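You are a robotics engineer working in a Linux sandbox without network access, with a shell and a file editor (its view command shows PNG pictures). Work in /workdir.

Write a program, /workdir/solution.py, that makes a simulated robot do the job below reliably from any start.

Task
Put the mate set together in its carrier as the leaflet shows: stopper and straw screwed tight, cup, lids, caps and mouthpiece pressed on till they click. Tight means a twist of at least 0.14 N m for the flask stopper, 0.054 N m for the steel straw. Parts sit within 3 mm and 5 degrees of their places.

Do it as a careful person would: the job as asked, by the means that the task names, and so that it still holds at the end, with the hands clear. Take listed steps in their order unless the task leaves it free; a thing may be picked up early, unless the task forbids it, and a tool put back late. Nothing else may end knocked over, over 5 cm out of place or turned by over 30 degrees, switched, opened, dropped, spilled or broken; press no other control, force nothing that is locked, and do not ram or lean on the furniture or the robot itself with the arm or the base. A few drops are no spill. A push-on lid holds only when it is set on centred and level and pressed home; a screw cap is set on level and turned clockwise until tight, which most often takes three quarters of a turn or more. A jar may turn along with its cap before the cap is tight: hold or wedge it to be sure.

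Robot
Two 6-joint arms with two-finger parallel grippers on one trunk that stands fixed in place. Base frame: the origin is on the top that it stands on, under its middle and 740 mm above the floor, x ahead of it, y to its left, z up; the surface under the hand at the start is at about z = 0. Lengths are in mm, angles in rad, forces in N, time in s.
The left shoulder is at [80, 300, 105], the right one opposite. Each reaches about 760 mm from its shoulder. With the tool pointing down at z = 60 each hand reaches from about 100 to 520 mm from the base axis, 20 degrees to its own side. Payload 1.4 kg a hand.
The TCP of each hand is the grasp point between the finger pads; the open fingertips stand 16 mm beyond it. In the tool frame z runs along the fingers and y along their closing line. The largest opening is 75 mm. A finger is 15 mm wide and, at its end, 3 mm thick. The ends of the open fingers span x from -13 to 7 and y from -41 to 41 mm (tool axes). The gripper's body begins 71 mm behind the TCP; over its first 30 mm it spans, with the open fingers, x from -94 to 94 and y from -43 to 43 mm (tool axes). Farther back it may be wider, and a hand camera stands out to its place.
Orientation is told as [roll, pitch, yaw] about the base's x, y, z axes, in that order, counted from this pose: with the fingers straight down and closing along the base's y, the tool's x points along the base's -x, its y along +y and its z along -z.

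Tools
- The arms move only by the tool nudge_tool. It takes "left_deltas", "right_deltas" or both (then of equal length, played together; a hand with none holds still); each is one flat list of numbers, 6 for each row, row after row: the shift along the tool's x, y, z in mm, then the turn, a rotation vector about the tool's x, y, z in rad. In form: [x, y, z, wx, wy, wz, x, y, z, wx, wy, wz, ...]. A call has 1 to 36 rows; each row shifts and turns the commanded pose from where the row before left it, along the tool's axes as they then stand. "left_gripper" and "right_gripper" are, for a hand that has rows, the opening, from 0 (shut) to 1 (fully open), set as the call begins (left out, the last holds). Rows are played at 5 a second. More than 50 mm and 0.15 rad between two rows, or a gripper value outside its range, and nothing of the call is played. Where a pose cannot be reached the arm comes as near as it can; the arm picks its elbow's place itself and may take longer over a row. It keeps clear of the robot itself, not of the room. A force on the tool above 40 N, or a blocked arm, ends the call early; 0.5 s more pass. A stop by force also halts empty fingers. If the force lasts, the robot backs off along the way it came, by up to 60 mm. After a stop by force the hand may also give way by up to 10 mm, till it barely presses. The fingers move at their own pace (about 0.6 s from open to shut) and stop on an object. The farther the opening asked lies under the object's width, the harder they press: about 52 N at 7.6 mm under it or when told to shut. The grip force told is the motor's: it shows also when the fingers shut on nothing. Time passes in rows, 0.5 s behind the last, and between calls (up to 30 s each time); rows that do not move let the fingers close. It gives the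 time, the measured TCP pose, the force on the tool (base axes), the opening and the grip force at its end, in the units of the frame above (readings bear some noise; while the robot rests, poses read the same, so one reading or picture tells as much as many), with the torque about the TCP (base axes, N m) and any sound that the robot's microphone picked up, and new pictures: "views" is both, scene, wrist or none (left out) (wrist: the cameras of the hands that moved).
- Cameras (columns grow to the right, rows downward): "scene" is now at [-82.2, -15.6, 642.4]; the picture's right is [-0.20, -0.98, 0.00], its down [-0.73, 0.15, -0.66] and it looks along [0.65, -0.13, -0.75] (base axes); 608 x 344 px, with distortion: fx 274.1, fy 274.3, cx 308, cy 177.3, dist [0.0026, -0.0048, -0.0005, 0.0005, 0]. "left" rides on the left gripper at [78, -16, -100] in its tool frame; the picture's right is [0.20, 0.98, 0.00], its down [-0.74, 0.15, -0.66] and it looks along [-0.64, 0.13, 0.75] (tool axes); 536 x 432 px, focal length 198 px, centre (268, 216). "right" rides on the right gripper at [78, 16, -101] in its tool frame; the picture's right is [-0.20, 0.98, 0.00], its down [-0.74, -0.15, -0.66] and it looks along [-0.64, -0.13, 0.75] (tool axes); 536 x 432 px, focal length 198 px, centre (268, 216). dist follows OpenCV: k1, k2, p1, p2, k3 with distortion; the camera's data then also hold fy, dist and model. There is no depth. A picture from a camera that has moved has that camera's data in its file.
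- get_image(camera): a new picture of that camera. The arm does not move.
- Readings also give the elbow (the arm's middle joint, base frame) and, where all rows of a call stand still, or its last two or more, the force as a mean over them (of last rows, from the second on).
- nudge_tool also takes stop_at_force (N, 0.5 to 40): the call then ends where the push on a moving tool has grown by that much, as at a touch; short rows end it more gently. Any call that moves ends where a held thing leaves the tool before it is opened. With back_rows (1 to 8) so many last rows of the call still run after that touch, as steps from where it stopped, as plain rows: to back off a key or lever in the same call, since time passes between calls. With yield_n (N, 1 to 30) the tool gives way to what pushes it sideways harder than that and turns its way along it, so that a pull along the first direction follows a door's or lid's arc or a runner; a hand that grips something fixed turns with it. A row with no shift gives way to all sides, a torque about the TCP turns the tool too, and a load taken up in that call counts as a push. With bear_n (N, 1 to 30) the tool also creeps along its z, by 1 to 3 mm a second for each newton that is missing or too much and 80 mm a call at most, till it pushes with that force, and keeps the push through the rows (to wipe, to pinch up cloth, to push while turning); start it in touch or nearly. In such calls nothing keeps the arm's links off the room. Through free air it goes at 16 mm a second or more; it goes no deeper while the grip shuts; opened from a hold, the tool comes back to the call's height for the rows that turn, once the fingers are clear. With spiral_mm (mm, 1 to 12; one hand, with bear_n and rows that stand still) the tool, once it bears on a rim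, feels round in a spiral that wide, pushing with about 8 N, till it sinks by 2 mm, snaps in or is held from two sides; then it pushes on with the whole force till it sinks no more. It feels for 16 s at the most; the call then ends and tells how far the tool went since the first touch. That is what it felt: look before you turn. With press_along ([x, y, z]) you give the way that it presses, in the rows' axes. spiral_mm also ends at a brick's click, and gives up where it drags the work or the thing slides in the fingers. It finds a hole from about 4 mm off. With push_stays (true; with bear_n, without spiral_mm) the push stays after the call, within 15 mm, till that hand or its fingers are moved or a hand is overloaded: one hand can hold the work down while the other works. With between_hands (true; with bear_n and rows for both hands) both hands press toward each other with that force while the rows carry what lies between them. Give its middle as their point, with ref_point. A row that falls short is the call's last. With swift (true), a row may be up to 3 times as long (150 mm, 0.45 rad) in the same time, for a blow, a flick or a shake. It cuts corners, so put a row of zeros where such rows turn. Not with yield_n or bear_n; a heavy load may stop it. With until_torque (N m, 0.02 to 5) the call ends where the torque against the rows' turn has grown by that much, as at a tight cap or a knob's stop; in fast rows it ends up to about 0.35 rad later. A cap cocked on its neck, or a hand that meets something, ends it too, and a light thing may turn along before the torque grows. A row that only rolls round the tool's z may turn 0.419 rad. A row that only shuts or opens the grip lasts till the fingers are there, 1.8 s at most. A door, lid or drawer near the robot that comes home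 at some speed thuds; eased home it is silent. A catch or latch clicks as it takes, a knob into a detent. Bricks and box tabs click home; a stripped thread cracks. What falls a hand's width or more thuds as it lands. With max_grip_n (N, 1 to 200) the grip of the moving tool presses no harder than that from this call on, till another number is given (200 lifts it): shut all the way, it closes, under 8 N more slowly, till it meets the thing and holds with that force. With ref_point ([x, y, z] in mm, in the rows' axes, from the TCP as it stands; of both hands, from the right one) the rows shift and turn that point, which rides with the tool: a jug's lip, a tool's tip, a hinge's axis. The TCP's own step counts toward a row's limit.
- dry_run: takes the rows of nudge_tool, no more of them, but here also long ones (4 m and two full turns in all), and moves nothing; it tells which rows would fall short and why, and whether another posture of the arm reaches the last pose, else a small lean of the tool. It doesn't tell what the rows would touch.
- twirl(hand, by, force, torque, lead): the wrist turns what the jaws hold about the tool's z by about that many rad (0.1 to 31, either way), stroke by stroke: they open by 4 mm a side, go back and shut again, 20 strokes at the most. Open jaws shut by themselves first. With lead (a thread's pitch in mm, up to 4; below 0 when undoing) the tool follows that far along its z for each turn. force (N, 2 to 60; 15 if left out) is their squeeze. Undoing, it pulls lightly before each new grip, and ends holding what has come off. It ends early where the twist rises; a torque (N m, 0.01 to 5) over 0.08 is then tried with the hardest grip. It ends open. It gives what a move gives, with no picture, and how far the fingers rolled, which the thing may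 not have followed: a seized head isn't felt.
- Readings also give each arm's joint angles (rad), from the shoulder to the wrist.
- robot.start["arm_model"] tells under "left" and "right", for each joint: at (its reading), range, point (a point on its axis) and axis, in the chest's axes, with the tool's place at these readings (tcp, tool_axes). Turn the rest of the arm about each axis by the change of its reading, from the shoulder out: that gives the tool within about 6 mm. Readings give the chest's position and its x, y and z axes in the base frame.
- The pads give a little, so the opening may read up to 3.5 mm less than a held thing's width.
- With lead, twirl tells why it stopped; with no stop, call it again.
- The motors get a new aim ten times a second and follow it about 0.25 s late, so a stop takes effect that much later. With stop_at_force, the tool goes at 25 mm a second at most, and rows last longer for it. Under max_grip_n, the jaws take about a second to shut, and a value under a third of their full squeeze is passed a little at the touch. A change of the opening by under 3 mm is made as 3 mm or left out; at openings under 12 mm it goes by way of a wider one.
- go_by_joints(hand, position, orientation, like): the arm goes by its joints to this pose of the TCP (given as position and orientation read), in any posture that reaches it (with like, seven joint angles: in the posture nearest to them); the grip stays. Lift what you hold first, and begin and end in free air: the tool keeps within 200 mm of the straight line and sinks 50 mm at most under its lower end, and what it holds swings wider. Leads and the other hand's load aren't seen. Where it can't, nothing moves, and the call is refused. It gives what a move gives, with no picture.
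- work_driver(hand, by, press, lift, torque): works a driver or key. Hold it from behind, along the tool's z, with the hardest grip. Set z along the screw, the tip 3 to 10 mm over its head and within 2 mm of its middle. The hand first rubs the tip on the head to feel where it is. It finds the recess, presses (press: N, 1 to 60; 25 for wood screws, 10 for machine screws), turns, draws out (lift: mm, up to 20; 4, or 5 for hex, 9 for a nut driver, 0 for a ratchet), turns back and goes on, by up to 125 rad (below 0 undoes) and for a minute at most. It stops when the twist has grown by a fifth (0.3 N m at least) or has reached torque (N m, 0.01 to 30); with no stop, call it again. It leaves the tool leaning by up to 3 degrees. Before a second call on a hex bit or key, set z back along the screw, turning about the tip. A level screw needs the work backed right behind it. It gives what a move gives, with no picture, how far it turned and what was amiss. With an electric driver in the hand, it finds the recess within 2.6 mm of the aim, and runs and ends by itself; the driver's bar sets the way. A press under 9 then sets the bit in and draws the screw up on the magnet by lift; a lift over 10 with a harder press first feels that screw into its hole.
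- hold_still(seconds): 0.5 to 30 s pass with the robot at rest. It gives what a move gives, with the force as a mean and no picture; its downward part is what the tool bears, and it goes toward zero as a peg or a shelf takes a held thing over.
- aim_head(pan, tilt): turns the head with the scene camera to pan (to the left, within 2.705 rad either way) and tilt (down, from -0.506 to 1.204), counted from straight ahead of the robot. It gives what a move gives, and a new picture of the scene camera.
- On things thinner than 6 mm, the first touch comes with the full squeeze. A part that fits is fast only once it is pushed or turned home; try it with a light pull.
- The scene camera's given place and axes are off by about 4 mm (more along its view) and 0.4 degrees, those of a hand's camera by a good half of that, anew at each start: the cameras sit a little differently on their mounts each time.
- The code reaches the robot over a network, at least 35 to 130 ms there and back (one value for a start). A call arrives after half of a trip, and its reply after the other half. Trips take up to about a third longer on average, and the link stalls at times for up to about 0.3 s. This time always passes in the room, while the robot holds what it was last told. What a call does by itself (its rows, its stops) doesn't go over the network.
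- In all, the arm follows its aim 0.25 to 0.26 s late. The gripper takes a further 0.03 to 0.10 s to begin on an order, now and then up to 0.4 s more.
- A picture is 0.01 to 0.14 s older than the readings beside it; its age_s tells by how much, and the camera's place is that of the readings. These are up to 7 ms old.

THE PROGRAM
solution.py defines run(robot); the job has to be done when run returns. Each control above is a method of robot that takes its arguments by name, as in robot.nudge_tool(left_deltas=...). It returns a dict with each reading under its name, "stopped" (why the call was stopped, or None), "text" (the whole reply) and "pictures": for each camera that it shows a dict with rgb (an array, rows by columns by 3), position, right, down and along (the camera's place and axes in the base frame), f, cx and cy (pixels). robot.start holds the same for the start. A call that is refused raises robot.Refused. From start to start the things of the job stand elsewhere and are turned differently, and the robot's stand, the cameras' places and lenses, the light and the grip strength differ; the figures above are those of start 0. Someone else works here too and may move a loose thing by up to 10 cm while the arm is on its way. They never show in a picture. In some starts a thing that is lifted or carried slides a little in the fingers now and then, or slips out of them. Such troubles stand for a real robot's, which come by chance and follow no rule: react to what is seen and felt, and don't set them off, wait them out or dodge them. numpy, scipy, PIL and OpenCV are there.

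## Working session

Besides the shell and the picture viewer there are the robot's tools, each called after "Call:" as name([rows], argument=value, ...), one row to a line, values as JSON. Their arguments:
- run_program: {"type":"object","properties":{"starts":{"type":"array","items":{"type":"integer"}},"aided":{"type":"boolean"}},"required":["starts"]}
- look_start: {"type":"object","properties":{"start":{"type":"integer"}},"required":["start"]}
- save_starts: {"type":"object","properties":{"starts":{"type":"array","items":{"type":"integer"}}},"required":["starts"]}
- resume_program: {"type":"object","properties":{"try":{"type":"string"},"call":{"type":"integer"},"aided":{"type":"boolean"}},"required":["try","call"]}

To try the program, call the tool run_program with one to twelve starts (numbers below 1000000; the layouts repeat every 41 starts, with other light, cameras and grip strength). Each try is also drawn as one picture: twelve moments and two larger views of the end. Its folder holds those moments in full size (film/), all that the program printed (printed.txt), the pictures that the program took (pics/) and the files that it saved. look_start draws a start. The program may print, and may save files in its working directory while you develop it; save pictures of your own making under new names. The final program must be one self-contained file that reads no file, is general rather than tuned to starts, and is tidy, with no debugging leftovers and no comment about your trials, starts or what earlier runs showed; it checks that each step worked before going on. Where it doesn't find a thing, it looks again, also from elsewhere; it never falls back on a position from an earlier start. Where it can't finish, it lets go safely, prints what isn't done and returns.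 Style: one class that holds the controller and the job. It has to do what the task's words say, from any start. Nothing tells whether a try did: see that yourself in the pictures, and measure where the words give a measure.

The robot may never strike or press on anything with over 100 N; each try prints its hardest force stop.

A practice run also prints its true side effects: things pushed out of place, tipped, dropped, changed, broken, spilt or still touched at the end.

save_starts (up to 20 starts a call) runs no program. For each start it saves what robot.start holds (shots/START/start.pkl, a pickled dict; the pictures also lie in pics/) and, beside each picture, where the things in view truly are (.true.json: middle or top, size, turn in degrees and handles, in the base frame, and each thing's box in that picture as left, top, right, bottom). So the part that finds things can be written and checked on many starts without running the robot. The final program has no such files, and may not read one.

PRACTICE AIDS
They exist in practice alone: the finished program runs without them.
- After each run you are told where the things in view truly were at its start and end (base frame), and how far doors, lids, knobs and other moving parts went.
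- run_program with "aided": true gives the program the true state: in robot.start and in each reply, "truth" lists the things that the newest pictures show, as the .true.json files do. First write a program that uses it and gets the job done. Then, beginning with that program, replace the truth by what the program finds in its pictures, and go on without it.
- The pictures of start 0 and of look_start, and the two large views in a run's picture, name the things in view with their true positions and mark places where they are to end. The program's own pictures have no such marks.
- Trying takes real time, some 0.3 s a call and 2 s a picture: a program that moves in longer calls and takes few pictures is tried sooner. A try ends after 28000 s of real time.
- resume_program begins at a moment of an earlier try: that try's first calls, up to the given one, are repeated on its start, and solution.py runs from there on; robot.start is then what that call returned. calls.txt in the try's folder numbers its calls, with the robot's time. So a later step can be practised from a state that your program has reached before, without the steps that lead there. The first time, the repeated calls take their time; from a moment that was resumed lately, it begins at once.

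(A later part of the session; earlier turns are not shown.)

```bash
cd /workdir && ls && wc -l src/*.py
```

```text
__pycache__
ba.py
ba2.py
ba_out.pkl
ba_prep.py
ba_views.pkl
build.py
carfit.pkl
carfit.py
closeup.py
dev.py
devjob.py
dv.py
errfit.py
errfit2.py
fingerfit.py
hues.py
job.py
kin.py
lay.py
mont.py
o1.txt
o2.txt
ov.py
pics
r2.sh
replay.py
runs
shapefit.py
shapes.txt
shapes_fit.txt
shots
solution.py
src
start0
t1.py
t2.py
t3.py
t4.py
t4h.py
t5.py
t6.py
t7.py
t8.py
tab.py
tab2.py
v
vis.py
vs.py
  235 src/10_geometry.py
  222 src/20_shapes.py
   34 src/22_parts.py
  174 src/25_pictures.py
  105 src/30_state.py
  210 src/40_motion.py
  323 src/50_seeing.py
  115 src/55_plans.py
  245 src/60_handling.py
   54 src/80_job.py
 1717 total
```

```bash
cd /workdir && cat src/00* src/10_geometry.py src/20_shapes.py src/22_parts.py 2>/dev/null
```

```text
"""Puts the mate set together in its carrier, in the order of the leaflet.

One Kalman filter holds the errors of both arms, of the three cameras and the places of all things.  It is fed by
fitting the known shapes of the things to the edges in the pictures.  Hand poses are (x, y, z, yaw, tilt) in the
corrected base frame; lengths are in mm and angles in rad.
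"""
import re
from types import SimpleNamespace

import cv2
import numpy as np
from scipy.spatial import ConvexHull
from scipy.spatial.transform import Rotation

DEG = np.pi / 180
UP = np.array([0.0, 0.0, 1.0])
CIRCLE = np.array([[np.cos(angle), np.sin(angle), 0] for angle in np.arange(12) * np.pi / 6])


# ---------------------------------------------------------------------------------------------------------- geometry

def unit(v):
    return v / (np.linalg.norm(v, axis=-1, keepdims=True) + 1e-12)


def spin(axis, angle):
    """Rotation matrices about the x (0), y (1) or z (2) axis."""
    i, j = (axis + 1) % 3, (axis + 2) % 3
    m = np.zeros(np.shape(angle) + (3, 3))
    m[..., axis, axis] = 1
    m[..., i, i] = m[..., j, j] = np.cos(angle)
    m[..., j, i] = np.sin(angle)
    m[..., i, j] = -m[..., j, i]
    return m


def frame(position=(0, 0, 0), axes=None):
    """4 x 4 frames from positions and rotation matrices."""
    position = np.asarray(position, float)
    t = np.zeros(position.shape[:-1] + (4, 4))
    t[..., :3, :3] = np.eye(3) if axes is None else axes
    t[..., :3, 3] = position
    t[..., 3, 3] = 1
    return t


def standing(x, y, yaw=0.0):
    return frame([x, y, 0], spin(2, yaw))


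def displaced(step):
    """The frames of shifts followed by rotation vectors."""
    return frame(step[..., :3], Rotation.from_rotvec(step[..., 3:]).as_matrix())


def rotation_vector(axes):
    return Rotation.from_matrix(axes).as_rotvec()


def to_world(t, points):
    return np.asarray(points, float) @ t[:3, :3].T + t[:3, 3]


def to_local(t, points):
    return (np.asarray(points, float) - t[:3, 3]) @ t[:3, :3]


def heading(t):
    return np.arctan2(t[1, 0], t[0, 0])


def bearing_of(place):
    return float(np.arctan2(place[1], place[0]))


def wrapped(angle, period=2 * np.pi):
    return (angle + period / 2) % period - period / 2


def squared_up(axes):
    u, _, v = np.linalg.svd(axes)
    return u @ v


def corners(low, high):
    return np.array([[x, y, z] for x in (low[0], high[0]) for y in (low[1], high[1]) for z in (low[2], high[2])], float)


# --------------------------------------------------------------------------------------------------------- the robot

HANDS = {"left": 1, "right": -1}
OTHER = {"left": "right", "right": "left"}
FINGERS_DOWN = np.diag([-1.0, 1.0, -1.0])
UPPER_ARM, FOREARM, CRANK = 264.0, np.hypot(245, 60), np.arctan2(60, 245)
WRIST_LINK, TOOL_OFFSET = 74.0, np.array([44.0, 0.0, 166.3])
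JOINT_LOW = np.array([-2.0, -1.536, 0.35, -1.536, -1.536, -2.059])
JOINT_HIGH = np.array([2.0, 2.059, 3.054, 1.536, 1.536, 2.059])
STIFFNESS = np.array([80, 80, 80, 10, 10, 10]) * 1000.0
BACKLASH = np.array([0.008, 0.02, 0.02, 0.018, 0.012, 0.01])
WIDEST = 75.0
MOUNTS = {hand: frame([78, -16 * side, -100.5], squared_up(np.array(
    [[0.202 * side, 0.979, 0], [-0.739, 0.152 * side, -0.657], [-0.643, 0.133 * side, 0.754]]).T))
    for hand, side in HANDS.items()}


def arm_base(hand):
    return np.array([60.0, 299.9 * HANDS[hand], 105.0])


def tool_frame(pose):
    """Tool frames of poses (x, y, z, yaw, tilt); the tilt swings the fingers from straight down toward the yaw."""
    pose = np.asarray(pose, float)
    return frame(pose[..., :3], spin(2, pose[..., 3]) @ spin(1, -pose[..., 4]) @ FINGERS_DOWN)


def pose_of(t):
    yaw = np.arctan2(-t[0, 1], t[1, 1])
    along = t[0, 2] * np.cos(yaw) + t[1, 2] * np.sin(yaw)
    return np.r_[t[:3, 3], yaw, np.arctan2(along, -t[2, 2])]


def link_frames(hand, q):
    """Frames of the upper arm, the forearm, the wrist and the tool at the joint angles q."""
    swing = spin(2, q[..., 0])
    pitch = np.cumsum(q[..., 1:4], axis=-1)
    upper, fore, wrist = (swing @ spin(1, pitch[..., k]) for k in range(3))
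    shoulder = arm_base(hand) + 20 * swing[..., 0]
    elbow = shoulder + UPPER_ARM * upper[..., 2]
    knuckle = elbow + fore @ [-60, 0, 245] + WRIST_LINK * wrist[..., 2]
    tool = wrist @ spin(0, q[..., 4]) @ spin(2, q[..., 5])
    return frame(shoulder, upper), frame(elbow, fore), frame(knuckle, wrist), frame(knuckle + tool @ TOOL_OFFSET, tool)


def joint_angles(hand, t):
    """Joint angles for tool frames; beyond the arm's reach the elbow comes out stretched past its limit."""
    knuckle = t[..., :3, 3] - t[..., :3, :3] @ TOOL_OFFSET - arm_base(hand)
    swing = np.arctan2(knuckle[..., 1], knuckle[..., 0])
    m = spin(2, -swing) @ t[..., :3, :3]
    pitch = np.arctan2(m[..., 0, 2], m[..., 2, 2]) % (2 * np.pi)
    out = np.hypot(knuckle[..., 0], knuckle[..., 1]) - 20 - WRIST_LINK * np.sin(pitch)
    up = knuckle[..., 2] - WRIST_LINK * np.cos(pitch)
    bend = np.arccos(np.clip((out ** 2 + up ** 2 - UPPER_ARM ** 2 - FOREARM ** 2) / (2 * UPPER_ARM * FOREARM), -1, 1))
    lift = np.arctan2(out, up) - np.arctan2(FOREARM * np.sin(bend), UPPER_ARM + FOREARM * np.cos(bend))
    return np.stack([swing, lift, bend + CRANK, pitch - lift - bend - CRANK, -np.arcsin(np.clip(m[..., 1, 2], -1, 1)),
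                     np.arctan2(m[..., 1, 0], m[..., 1, 1])], -1)


def deflections(hand, q):
    """How far the command must lie from the joint angles q for each newton that the TCP pushes down."""
    heights = link_frames(hand, q[..., None, :] + 1e-4 * np.eye(7, 6))[3][..., 2, 3]
    return (heights[..., 6:] - heights[..., :6]) / 1e-4 / STIFFNESS


def gravity_loads(q):
    """The share of a typical load that each joint bears at the joint angles q."""
    pitch = np.cumsum(q[..., 1:4], axis=-1)
    wrist, elbow = np.sin(pitch[..., 2]), np.sin(pitch[..., 1] - CRANK)
    none = np.zeros_like(wrist)
    return np.stack([none, 1.6 * np.sin(pitch[..., 0]) + elbow + 0.2 * wrist - 1.5, elbow + 0.2 * wrist - 1,
                     wrist - 0.4, np.tanh(8 * np.sin(q[..., 4])), none], -1)


def chain_of_balls(start, end, radius, count):
    return np.c_[np.linspace(start, end, count), np.full(count, radius)]


ARM_BALLS = (
    chain_of_balls([0, 0, 70], [0, 0, UPPER_ARM], 42, 6),
    np.r_[chain_of_balls([-25, 0, -5], [-60, 0, 0], 44, 2), chain_of_balls([-60, 0, 45], [-60, 0, 245], 36, 7)],
    np.r_[chain_of_balls([-70, 0, 0], [0, 0, 0], 37, 3), chain_of_balls([-25, 0, -40], [0, 0, -40], 34, 2)])
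FINGER_BALLS = np.array([
    [6, 1.5, 12, 2.5], [0, 1.5, 14, 2.5], [-8, 1.5, 9, 2.5], [6, 2, 3, 3], [-4, 2, 2, 3], [-16, 2, -1, 3],
    [5, 3, -6, 3.5], [-8, 2.5, -8, 3.5], [-21, 2.5, -10, 3.5], [4, 4, -15, 4.5], [-11, 4, -17, 4.5], [-27, 4, -19, 4.5],
    [3, 6, -25, 6.5], [-13, 6, -27, 6.5], [-32, 6, -29, 6.5], [1, 9, -37, 9], [-18, 9, -39, 9], [-38, 9, -41, 9],
    [-1, 12, -54, 12.5], [-20, 12, -56, 12.5], [-38, 12, -58, 12.5], [-56, 12, -62, 12.5], [2, 17, -69, 9],
    [-70, 17, -70, 10], [-85, 17, -74, 10]], float)
PALM_BALLS = np.array([[x, y, -78, 14] for x in (-4, -23, -43, -63, -82) for y in (-38, -19, 0, 19, 38)]
                      + [[-44, 0, -108, 33], [-44, 0, -138, 33]], float)
FINGER_BLOCKS = (
    np.array([[9, 0, 13], [0, 0, 17], [-9, 0, 11], [-20, 0, -2], [9, 2, 13], [0, 3, 17], [9, 7.5, -13], [9, 0, -13],
              [-27, 4, -13], [-27, 0, -13]], float),
    np.array([[9, 7.5, -13], [9, 0, -13], [-27, 4, -13], [-27, 0, -13], [10, 24, -54], [10, 3, -56], [10, 24, -72],
              [10, 3, -72], [-68, 0, -72], [-68, 24, -72], [-46, 0, -37]], float))


def hand_blocks(hand, opening):
    """Convex blocks that make up the gripper, in the tool frame."""
    half = opening / 2
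    fingers = [(block + [0, half, 0]) * [1, side, 1] for block in FINGER_BLOCKS for side in (1, -1)]
    palm = [corners([-88, -52, -88], [-10, 44, -65]), corners([-40, -24 - half, -77], [8, 36 - half, -64]),
            corners([-92, half - 36, -77], [-40, 24 + half, -64]), corners([-75, -36, -166], [-12, 32, -86])]
    return fingers + [block * [1, -HANDS[hand], 1] for block in palm]


def hand_balls(hand, opening):
    """Balls (x, y, z, radius) that cover the gripper and its camera, in the tool frame."""
    finger = FINGER_BALLS + [0, opening / 2, 0, 0]
    lens = MOUNTS[hand][:3, 3] - 10 * MOUNTS[hand][:3, 2]
    return np.r_[finger, finger * [1, -1, 1, 1], PALM_BALLS, chain_of_balls([-10, 0, -132], lens, 9, 6), [np.r_[lens, 22]]]


def prism(x, y, top, radius=0.0, length=0.0, width=0.0, yaw=0.0, foot=-1000.0):
    """An upright obstacle whose plan is a rectangle of these half sides, grown by the radius."""
    return [x, y, np.cos(yaw), np.sin(yaw), length, width, radius, foot, top]


def prism_gaps(centres, radii, girths, prisms, enough):
    """Gaps, up to enough, between balls and the nearest prism; a girth sweeps a ball round a level circle."""
    points = centres.reshape(-1, 3)
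    radii, girths = (np.broadcast_to(v, centres.shape[:-1]).ravel() for v in (radii, girths))
    gaps = np.full(len(points), enough, float)
    prisms = np.reshape(prisms, (-1, 9))
    reach = radii + girths + enough
    low, high = points.T - reach, points.T + reach
    span = np.hypot(prisms[:, 4], prisms[:, 5]) + prisms[:, 6]
    first, last = np.c_[prisms[:, :2] - span[:, None], prisms[:, 7]], np.c_[prisms[:, :2] + span[:, None], prisms[:, 8]]
    for k in np.flatnonzero((first < high.max(1)).all(1) & (last > low.min(1)).all(1)):
        near = np.flatnonzero((low[2] < last[k, 2]) & (low[1] < last[k, 1]) & (high[1] > first[k, 1])
                              & (low[0] < last[k, 0]) & (high[0] > first[k, 0]))
        if len(near):
            x, y, cos, sin, length, width, rounding, foot, top = prisms[k]
            dx, dy, z = (points[near] - [x, y, 0]).T
            along, across = np.abs(dx * cos + dy * sin) - length, np.abs(dy * cos - dx * sin) - width
            level = np.hypot(np.maximum(along, 0), np.maximum(across, 0)) + np.minimum(np.maximum(along, across), 0)
            level, height = level - rounding - girths[near], np.maximum(z - top, foot - z)
            gap = np.hypot(np.maximum(level, 0), np.maximum(height, 0)) + np.minimum(np.maximum(level, height), 0)
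            gaps[near] = np.minimum(gaps[near], gap - radii[near])
    return gaps.reshape(centres.shape[:-1])


BODY_BALLS = np.concatenate([chain_of_balls([0, 0, 10], [0, 0, 60], 56, 2), chain_of_balls([0, 0, 90], [-160, 0, 480], 28, 14)]
                            + [chain_of_balls([60, 300 * side, 20], [70, 300 * side, 125], 50, 4) for side in HANDS.values()])
PLAY = np.array([0.15, 0.15, 0.2, 0.2, 0.2, 0.15]) * DEG
FIXTURES = [prism(0, 0, 90, 56), prism(-5, 0, 700, 38)] + [
    obstacle for side in HANDS.values() for obstacle in (prism(60, 300 * side, 160, 58), prism(60, 300 * side, 20, 0, 38, 102))]

# -------------------------------------------------------------------------------------------------------- the things

STUFFS = ("any", "steel", "mirror", "white", "black", "red", "green", "yellow", "blue", "olive", "brass", "teak", "pine", "edge", "speck")


def edge_samples(points, tangents, normals, inward, stuffs, marked):
    """Rows of point, tangent, normal and way into each of the two faces, their stuffs, and whether the crease shows."""
    columns = [points, tangents, normals[0], inward[0], normals[1], inward[1], [STUFFS.index(s) for s in stuffs], [marked]]
    return np.concatenate([np.broadcast_to(c, (len(points), np.shape(c)[-1])) for c in columns], 1)


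def ring_samples(before, at, after, stuffs, centre=(0, 0, 0)):
    """Samples of the circle at a corner (radius, height) of an outline that has the material on its left."""
    angle = np.linspace(0, 2 * np.pi, int(14 + 0.9 * at[0]), endpoint=False) + at[1]
    out = np.c_[np.cos(angle), np.sin(angle), 0 * angle]
    first, second = unit(np.subtract(at, before)), unit(np.subtract(after, at))
    return edge_samples(centre + at[0] * out + at[1] * UP, np.cross(UP, out),
                        [way[1] * out - way[0] * UP for way in (first, second)],
                        [way[0] * out + way[1] * UP for way in (-first, second)],
                        stuffs, first @ second < 0.3 or stuffs[0] != stuffs[1])


def block_samples(points, stuff, pitch):
    """Samples of the edges of the convex hull of the points."""
    hull = ConvexHull(points)
    samples = []
    for face, (triangle, neighbours) in enumerate(zip(hull.simplices, hull.neighbors)):
        for k, other in enumerate(neighbours):
            normals = hull.equations[[face, other], :3]
            if other > face and normals[0] @ normals[1] < 0.98:
                a, b = points[np.delete(triangle, k)]
                count = int(np.linalg.norm(b - a) / pitch) + 1
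                inward = unit(normals * (normals[0] @ normals[1]) - normals[::-1])
                samples.append(edge_samples(a + (b - a) * (np.arange(count)[:, None] + 0.5) / count, unit(b - a), normals,
                                            inward, (stuff, stuff), normals[0] @ normals[1] < 0.3))
    return np.concatenate(samples)


def border_samples(path, normal, stuffs, pitch):
    """Samples of a path on a face with this normal that has the first stuff on its left, the second on its right."""
    samples = []
    for a, b in zip(np.array(path[:-1], float), np.array(path[1:], float)):
        count, left = int(np.linalg.norm(b - a) / pitch), unit(np.cross(normal, b - a))
        points = a + (b - a) * (np.arange(count)[:, None] + 1) / (count + 1)
        samples.append(edge_samples(points, unit(b - a), [normal, normal], [left, -left], stuffs, True))
    return np.concatenate(samples)


def patch_samples(t, length, width, stuffs, pitch):
    """Samples of a rectangle of these half sides in the plane of the frame t, with the first stuff inside."""
    path = to_world(t, [[x * length, y * width, 0] for x, y in ((1, 1), (-1, 1), (-1, -1), (1, -1), (1, 1))])
    return border_samples(path, t[:3, 2], stuffs, pitch)


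def planes_of(points):
    return np.unique(ConvexHull(points).equations.round(6), axis=0)


def shape(outline=(), blocks=(), stuff="any", marks=(), pitch=9.0, prisms=None, probe=None):
    """A thing made of a turned part, outlined by rows (radius, height, stuff from there on), and of convex blocks."""
    profile = np.array([row[:2] for row in outline], float).reshape(-1, 2)
    samples = list(marks) + [ring_samples(a[:2], b[:2], c[:2], (a[2], b[2]))
                             for a, b, c in zip(outline, outline[1:], outline[2:]) if b[2] != "any" or c[0] > 0]
    solids = [planes_of(block) for block in blocks]
    for block in blocks:
        rows = block_samples(block, stuff, pitch)
        for planes in solids:
            for face in (6, 12):
                probes = rows[:, :3] + 0.3 * rows[:, face:face + 3] + rows[:, face + 3:face + 6]
                rows = rows[(probes @ planes[:, :3].T + planes[:, 3]).max(1) > 0]
        samples.append(rows)
    edges = np.concatenate(samples)
    radius, height = np.hypot(edges[:, 0], edges[:, 1]).max(), edges[:, 2].max()
    return SimpleNamespace(profile=profile, stuffs=[row[2] for row in outline[:-1]], blocks=blocks, solids=solids, edges=edges,
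                           radius=radius, height=height, probe=probe, prisms=prisms or [prism(0, 0, height, radius)])


def plate(planes, outline):
    """The corners of an upright plate at these x, with an outline of rows (half width, height)."""
    return np.array([[x, side * y, z] for x in planes for side in (1, -1) for y, z in outline], float)


def tin(colour, radius, height, label, bore):
    return shape([(0, 0, "steel"), (radius, 0, "steel"), (radius, 5.5, colour), (radius, label[0], "white"),
                  (radius, label[1], colour), (radius, height - 6, "steel"), (radius, height - 1.2, "steel"),
                  (radius - 1, height - 0.2, "steel"), (bore + 0.7, height - 0.2, "steel"), (bore, height - 1.2, "mirror"),
                  (bore, height - 20, "any"), (0, height - 20)], probe=(colour, (0, 0, 22), (0.7 * radius,) * 2, radius))


def lid(colour, radius, shoulder, spout):
    return shape([(0, 0, colour), (radius - 3.5, 0, colour), (radius - 3.5, 6, colour), (radius, 6, colour), (radius, 16.1, colour),
                  (shoulder, 28.1, colour), (spout, 28.1, colour), (spout, 39.2, colour), (spout - 1, 40.2, colour),
                  (spout - 2.1, 40.2, "any"), (spout - 2.1, 25, "any"), (0, 25)], probe=(colour, (0, 0, 16), (radius,) * 2, 0))


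def cap(colour, radius):
    return shape([(0, 0, colour), (radius, 0, colour), (radius, 15.3, colour), (radius - 1.5, 16.8, colour), (0, 16.8)],
                 probe=(colour, (0, 0, 9), (radius,) * 2, 0))


def open_fingers(side):
    """The outline of the open fingers as their own camera sees it."""
    lines = [([[-4.3, -36.6, 12.9], [-28.3, -37.5, -14.1], [-43.3, -38.1, -33.1]], -1),
             ([[7.7, -39.8, 9.9], [7.7, -43.9, -13.1], [8.7, -57.2, -48.1]], 1),
             ([[-4.3, 36.7, 12.9], [-28.3, 37.7, -14.1], [-43.3, 38.7, -33.1]], 1),
             ([[7.7, 40.1, 9.9], [7.7, 44.2, -13.1], [8.7, 57.8, -48.1]], -1)]
    marks = []
    for line, way in lines:
        line, inward = np.multiply(line, [1, -side, 1]), [0, -side * way, 0]
        marks += [edge_samples(np.linspace(a, b, 12)[1:-1], unit(b - a), [[1, 0, 0], [-1, 0, 0]], [inward] * 2, ["steel"] * 2, False)
                  for a, b in zip(line, line[1:])]
    return shape(marks=marks)


DECK, SLOT = 36.1, 146.5
POCKETS = {"flask": (-124.8, 30.1), "yerba tin": (-46.4, 28.0), "sugar tin": (24.1, 23.1), "mate cup": (92.6, 25.7)}
YAWS = {"carrier": (0, np.pi), "holder": (0, np.pi), "leaflet": (-2.1, -1.0)}
SHEET = frame([0, -94.5, 1], spin(0, 63.2 * DEG))
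SHAPES = {
    "carrier": shape(
        blocks=[corners([-171, -47.8, 0], [171, 47.8, DECK])]
        + [plate((171 * end, 182 * end), [(47.8, 0), (47.8, 59), (36, 73)]) for end in (1, -1)],
        marks=[ring_samples((r + 1, DECK), (r, DECK), (r, 0), ("teak", "any"), (x, 0, 0)) for x, r in POCKETS.values()]
        + [patch_samples(frame([SLOT, 0, DECK]), 5.4, 12.4, ("any", "teak"), 3.5)],
        stuff="teak", pitch=11, probe=("teak", (0, 0, 25), (190, 55), 0),
        prisms=[prism(0, 0, DECK, 0, 182, 48), prism(176.5, 0, 74, 0, 5.5, 48), prism(-176.5, 0, 74, 0, 5.5, 48)]),
    "leaflet": shape(
        blocks=[to_world(SHEET, corners([-210, 0, -2], [210, 295, 0]))], stuff="white", pitch=30, probe=("teak", (101, -73, 44), (95, 24), 0),
        marks=[patch_samples(SHEET @ frame([101, 48, 0]), 92, 24, ("teak", "white"), 9)],
        prisms=[prism(0, 0.25 * z, z + 30, 0, 210, 97 - 0.25 * z) for z in range(0, 260, 30)]),
    "holder": shape(
        blocks=[corners([-29.8, -74.4, 0], [29.8, 74.4, 29.6])], stuff="pine", probe=("pine", (0, 0, 18), (34, 80), 0),
        marks=[patch_samples(frame([0, 49.8, 29.6]), 5.8, 12.8, ("black", "pine"), 3)], prisms=[prism(0, 0, 30, 0, 30, 75)]),
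    "flask": shape(
        [(0, 0, "steel"), (28.8, 0, "steel"), (28.8, 13.9, "red"), (28.8, 149.6, "steel"), (28.8, 155.8, "steel"),
         (22.4, 155.8, "steel"), (22.4, 182.8, "steel"), (20.4, 184.7, "steel"), (17, 184.7, "mirror"), (17, 150, "any"), (0, 150)],
        probe=("red", (0, 0, 70), (28, 28), 29)),
    "yerba tin": tin("green", 27, 99.5, (44, 76), 24),
    "sugar tin": tin("yellow", 22, 77.6, (34.6, 58.5), 19.6),
    "mate cup": shape(
        [(0, 0, "olive"), (23.7, 0, "olive"), (23.8, 24, "olive"), (26.9, 36, "olive"), (28.3, 48, "olive"), (28.2, 60, "olive"),
         (26.2, 75.4, "steel"), (26.5, 85.4, "steel"), (24.5, 87.4, "steel"), (21.3, 87.4, "mirror"), (21.3, 30, "any"), (0, 30)],
        probe=("olive", (0, 0, 40), (26, 26), 27)),
    "green lid": lid("green", 26.9, 14.6, 9.45),
    "yellow lid": lid("yellow", 22, 12.1, 6.95),
    "stopper": shape(
        [(0, 0, "black"), (15.3, 0, "black"), (15.3, 13, "black"), (18.7, 13, "black"), (18.7, 26.5, "black"), (17.5, 30, "black"),
         (7.9, 30, "red"), (7.9, 30.6, "red"), (0, 30.6)], probe=("red", (0, 0, 30), (8, 8), 0)),
    "green cap": cap("green", 13.35),
    "yellow cap": cap("yellow", 11),
    "steel cup": shape([(0, 0, "black"), (29, 0, "black"), (29, 3.8, "steel"), (29, 48.2, "steel"), (26, 52.6, "mirror"), (0, 52.6)],
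                       probe=("edge", (0, 0, 51), (27.5, 27.5), 0)),
    "filter": shape(
        [(0, 38, "steel"), (6.95, 38, "steel"), (6.95, 50.8, "steel"), (6.1, 51.6, "steel"), (4.05, 51.6, "black"), (4.05, 42, "any"), (0, 42)],
        blocks=[np.r_[plate((-3.2, 3.2), [(7.7, 0), (11.3, 4.9), (11.3, 29.5), (6, 38)]),
                      plate((-4.2, 4.2), [(7.2, 1), (10.3, 5.2), (10.3, 29.2), (5.5, 37)])]],
        stuff="steel", pitch=4, probe=("speck", (0, 0, 51), (5, 5), 0)),
    "straw": shape(
        [(0, 0, "steel"), (3.95, 0, "steel"), (3.95, 65.3, "brass"), (7.2, 68.8, "brass"), (7.2, 86.9, "brass"), (3.95, 89.9, "steel"),
         (3.95, 111.7, "brass"), (5.9, 111.7, "brass"), (5.9, 114.8, "brass"), (3.95, 114.8, "steel"), (3.95, 126.5, "steel"),
         (3, 127.5, "steel"), (0, 127.5)]),
    "mouthpiece": shape([(0, 0, "blue"), (6.75, 0, "blue"), (6.75, 16.1, "blue"), (5, 24, "blue"), (1.8, 24, "any"), (1.8, 18, "any"), (0, 18)],
                        probe=("blue", (0, 0, 12), (7, 7), 0)),
    **{hand: open_fingers(side) for hand, side in HANDS.items()}}
STORED = {"straw": frame([0, 0, 8]), "mouthpiece": frame([0, -50, 30])}
ALIKE = (("carrier",), ("flask",), ("leaflet",), ("holder",), ("mate cup",), ("yerba tin", "green lid", "green cap"),
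         ("sugar tin", "yellow lid", "yellow cap"), ("stopper",), ("steel cup",), ("filter",))
LANDMARKS = [name for group in ALIKE[:-2] for name in group]
FOUND, SEEN, GONE = 0.6, 0.3, 0.22
TOURS = ([[330, 200, 250, -0.6, 0.5], [330, 90, 250, -1.3, 0.55], [380, 260, 250, 0.35, 0.62], [290, 480, 250, 0.55, 0.5]],
         [[400, 420, 260, -0.9, 0.7], [230, 130, 250, -1.2, 0.45], [440, 380, 250, 0.2, 0.7], [200, 500, 250, 1.2, 0.45]])


def contours(form, eye):
    """The edge samples of a shape that face an eye, given in the shape's frame, with its turned part's silhouette."""
    samples = [form.edges]
    out = unit(eye * [1, 1, 0])
    for (r0, z0), (r1, z1), stuff in zip(form.profile, form.profile[1:], form.stuffs):
        cosine = (r0 + (eye[2] - z0) * (r1 - r0) / max(z1 - z0, 1e-6)) / max(np.hypot(*eye[:2]), 1e-6)
        count = int((z1 - z0) / (2.2 + form.height / 40) + 0.5)
        if count > 0 and abs(cosine) < 0.97:
            for side in (1, -1):
                radial = cosine * out + side * np.sqrt(1 - cosine ** 2) * np.cross(UP, out)
                line = (r1 - r0) * radial + (z1 - z0) * UP
                normal = unit((z1 - z0) * radial - (r1 - r0) * UP)
                points = r0 * radial + z0 * UP + line * (np.arange(count)[:, None] + 0.5) / count
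                samples.append(edge_samples(points, unit(line), [normal + 0.2 * unit(eye - points), normal - 0.2 * unit(eye - points)],
                                            [-normal, -normal], (stuff, stuff), False))
    samples = np.concatenate(samples)
    sight = unit(eye - samples[:, :3])
    facing = np.c_[np.sum(samples[:, 6:9] * sight, 1), np.sum(samples[:, 12:15] * sight, 1)] > 0.02
    samples[:, 18:20] *= facing
    return samples[(facing[:, 0] != facing[:, 1]) | (facing.all(1) & (samples[:, 20] > 0))]


def behind_planes(planes, eye, points):
    """Whether the lines from the eye to the points pass through a convex block."""
    start = planes[:, :3] @ eye + planes[:, 3]
    rate = (points - eye) @ planes[:, :3].T + 1e-9
    share = -start / rate
    return np.where(rate < 0, share, 0).max(1).clip(0) < np.where(rate > 0, share, 1).min(1).clip(None, 1)


def behind_shape(form, eye, points):
    """Whether a shape hides the points from the eye; all in the shape's frame."""
    hidden = np.zeros(len(points), bool)
    for planes in form.solids:
        hidden |= behind_planes(planes, eye, points)
    if len(form.profile):
        (r0, z0), (r1, z1) = form.profile[:-1].T, form.profile[1:].T
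        rise = np.where(z1 == z0, 1e-3, z1 - z0)
        ray = (points - eye)[:, :, None]
        radius, growth = r0 + (eye[2] - z0) * (r1 - r0) / rise, ray[:, 2] * (r1 - r0) / rise
        a = ray[:, 0] ** 2 + ray[:, 1] ** 2 - growth ** 2 + 1e-9
        b = ray[:, 0] * eye[0] + ray[:, 1] * eye[1] - radius * growth
        root = b ** 2 - a * (eye[0] ** 2 + eye[1] ** 2 - radius ** 2)
        for sign in (1, -1):
            share = (sign * np.sqrt(np.abs(root)) - b) / a
            part = (eye[2] + share * ray[:, 2] - z0) / rise
            hidden |= ((root > 0) & (share > 0) & (share < 1) & (part >= 0) & (part <= 1)).any(1)
    return hidden


def part(base, height, depth, grip, squeeze, tilt, fit="loose", rest=0.0, twist=0.0, pitch=0.0, x=0.0):
    """A part sits on its base at the height, after entering by the depth; unfastened, it rests higher.

    It is gripped at (height, width), best with the hand at this tilt.  A screwed one is tight at the twist.
    """
    return SimpleNamespace(base=base, seat=frame([x, 0, height]), depth=depth, grip=grip, squeeze=squeeze, tilt=tilt, fit=fit,
                           rest=rest, twist=twist, pitch=pitch)


def pocketed(x, grip, squeeze, tilt):
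    return part("carrier", FLOOR, DECK - FLOOR, grip, squeeze, tilt, x=x)


FLOOR = 14.0
PARTS = {
    "sugar tin": pocketed(POCKETS["sugar tin"][0], (68, 44), 25, 0.3),
    "yerba tin": pocketed(POCKETS["yerba tin"][0], (85, 54), 25, 0.35),
    "flask": pocketed(POCKETS["flask"][0], (135, 57.6), 60, 0.6),
    "filter": pocketed(SLOT, (54, 13.9), 25, 0.3),
    "mate cup": pocketed(POCKETS["mate cup"][0], (66, 56.5), 25, 0.3),
    "straw": part("filter", 44.2, 7.4, (82, 14.4), 35, 0.1, "screw", 3.4, 0.054, 1.1),
    "stopper": part("flask", 171.7, 13, (31.5, 37.4), 28, 0.5, "screw", 8.8, 0.14, 3.0),
    "yellow lid": part("sugar tin", 71.4, 6.2, (23.5, 44), 40, 0.2, "push", 1.0),
    "green lid": part("yerba tin", 93.3, 6.2, (23.5, 53.8), 40, 0.2, "push", 1.0),
    "steel cup": part("flask", 155.8, 46.5, (42, 58), 40, 0.5, "push", 1.0),
    "mouthpiece": part("straw", 114.8, 12.7, (18.5, 13.5), 35, 0.4, "push", 1.0),
    "yellow cap": part("yellow lid", 28.1, 12.1, (18.5, 22), 35, 0.2, "push", 1.0),
    "green cap": part("green lid", 28.1, 12.1, (18.5, 26.7), 35, 0.2, "push", 1.0)}
STEPS = (("sugar tin", "yerba tin", "flask"), ("filter", "mate cup"), ("straw", "stopper"), ("yellow lid", "green lid"),
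         ("steel cup",), ("mouthpiece", "yellow cap", "green cap"))
TILTS, SWINGS = np.arange(0, 1.35, 0.1), np.arange(-1.8, 1.81, 0.2)
FIRMEST = 32.0
```

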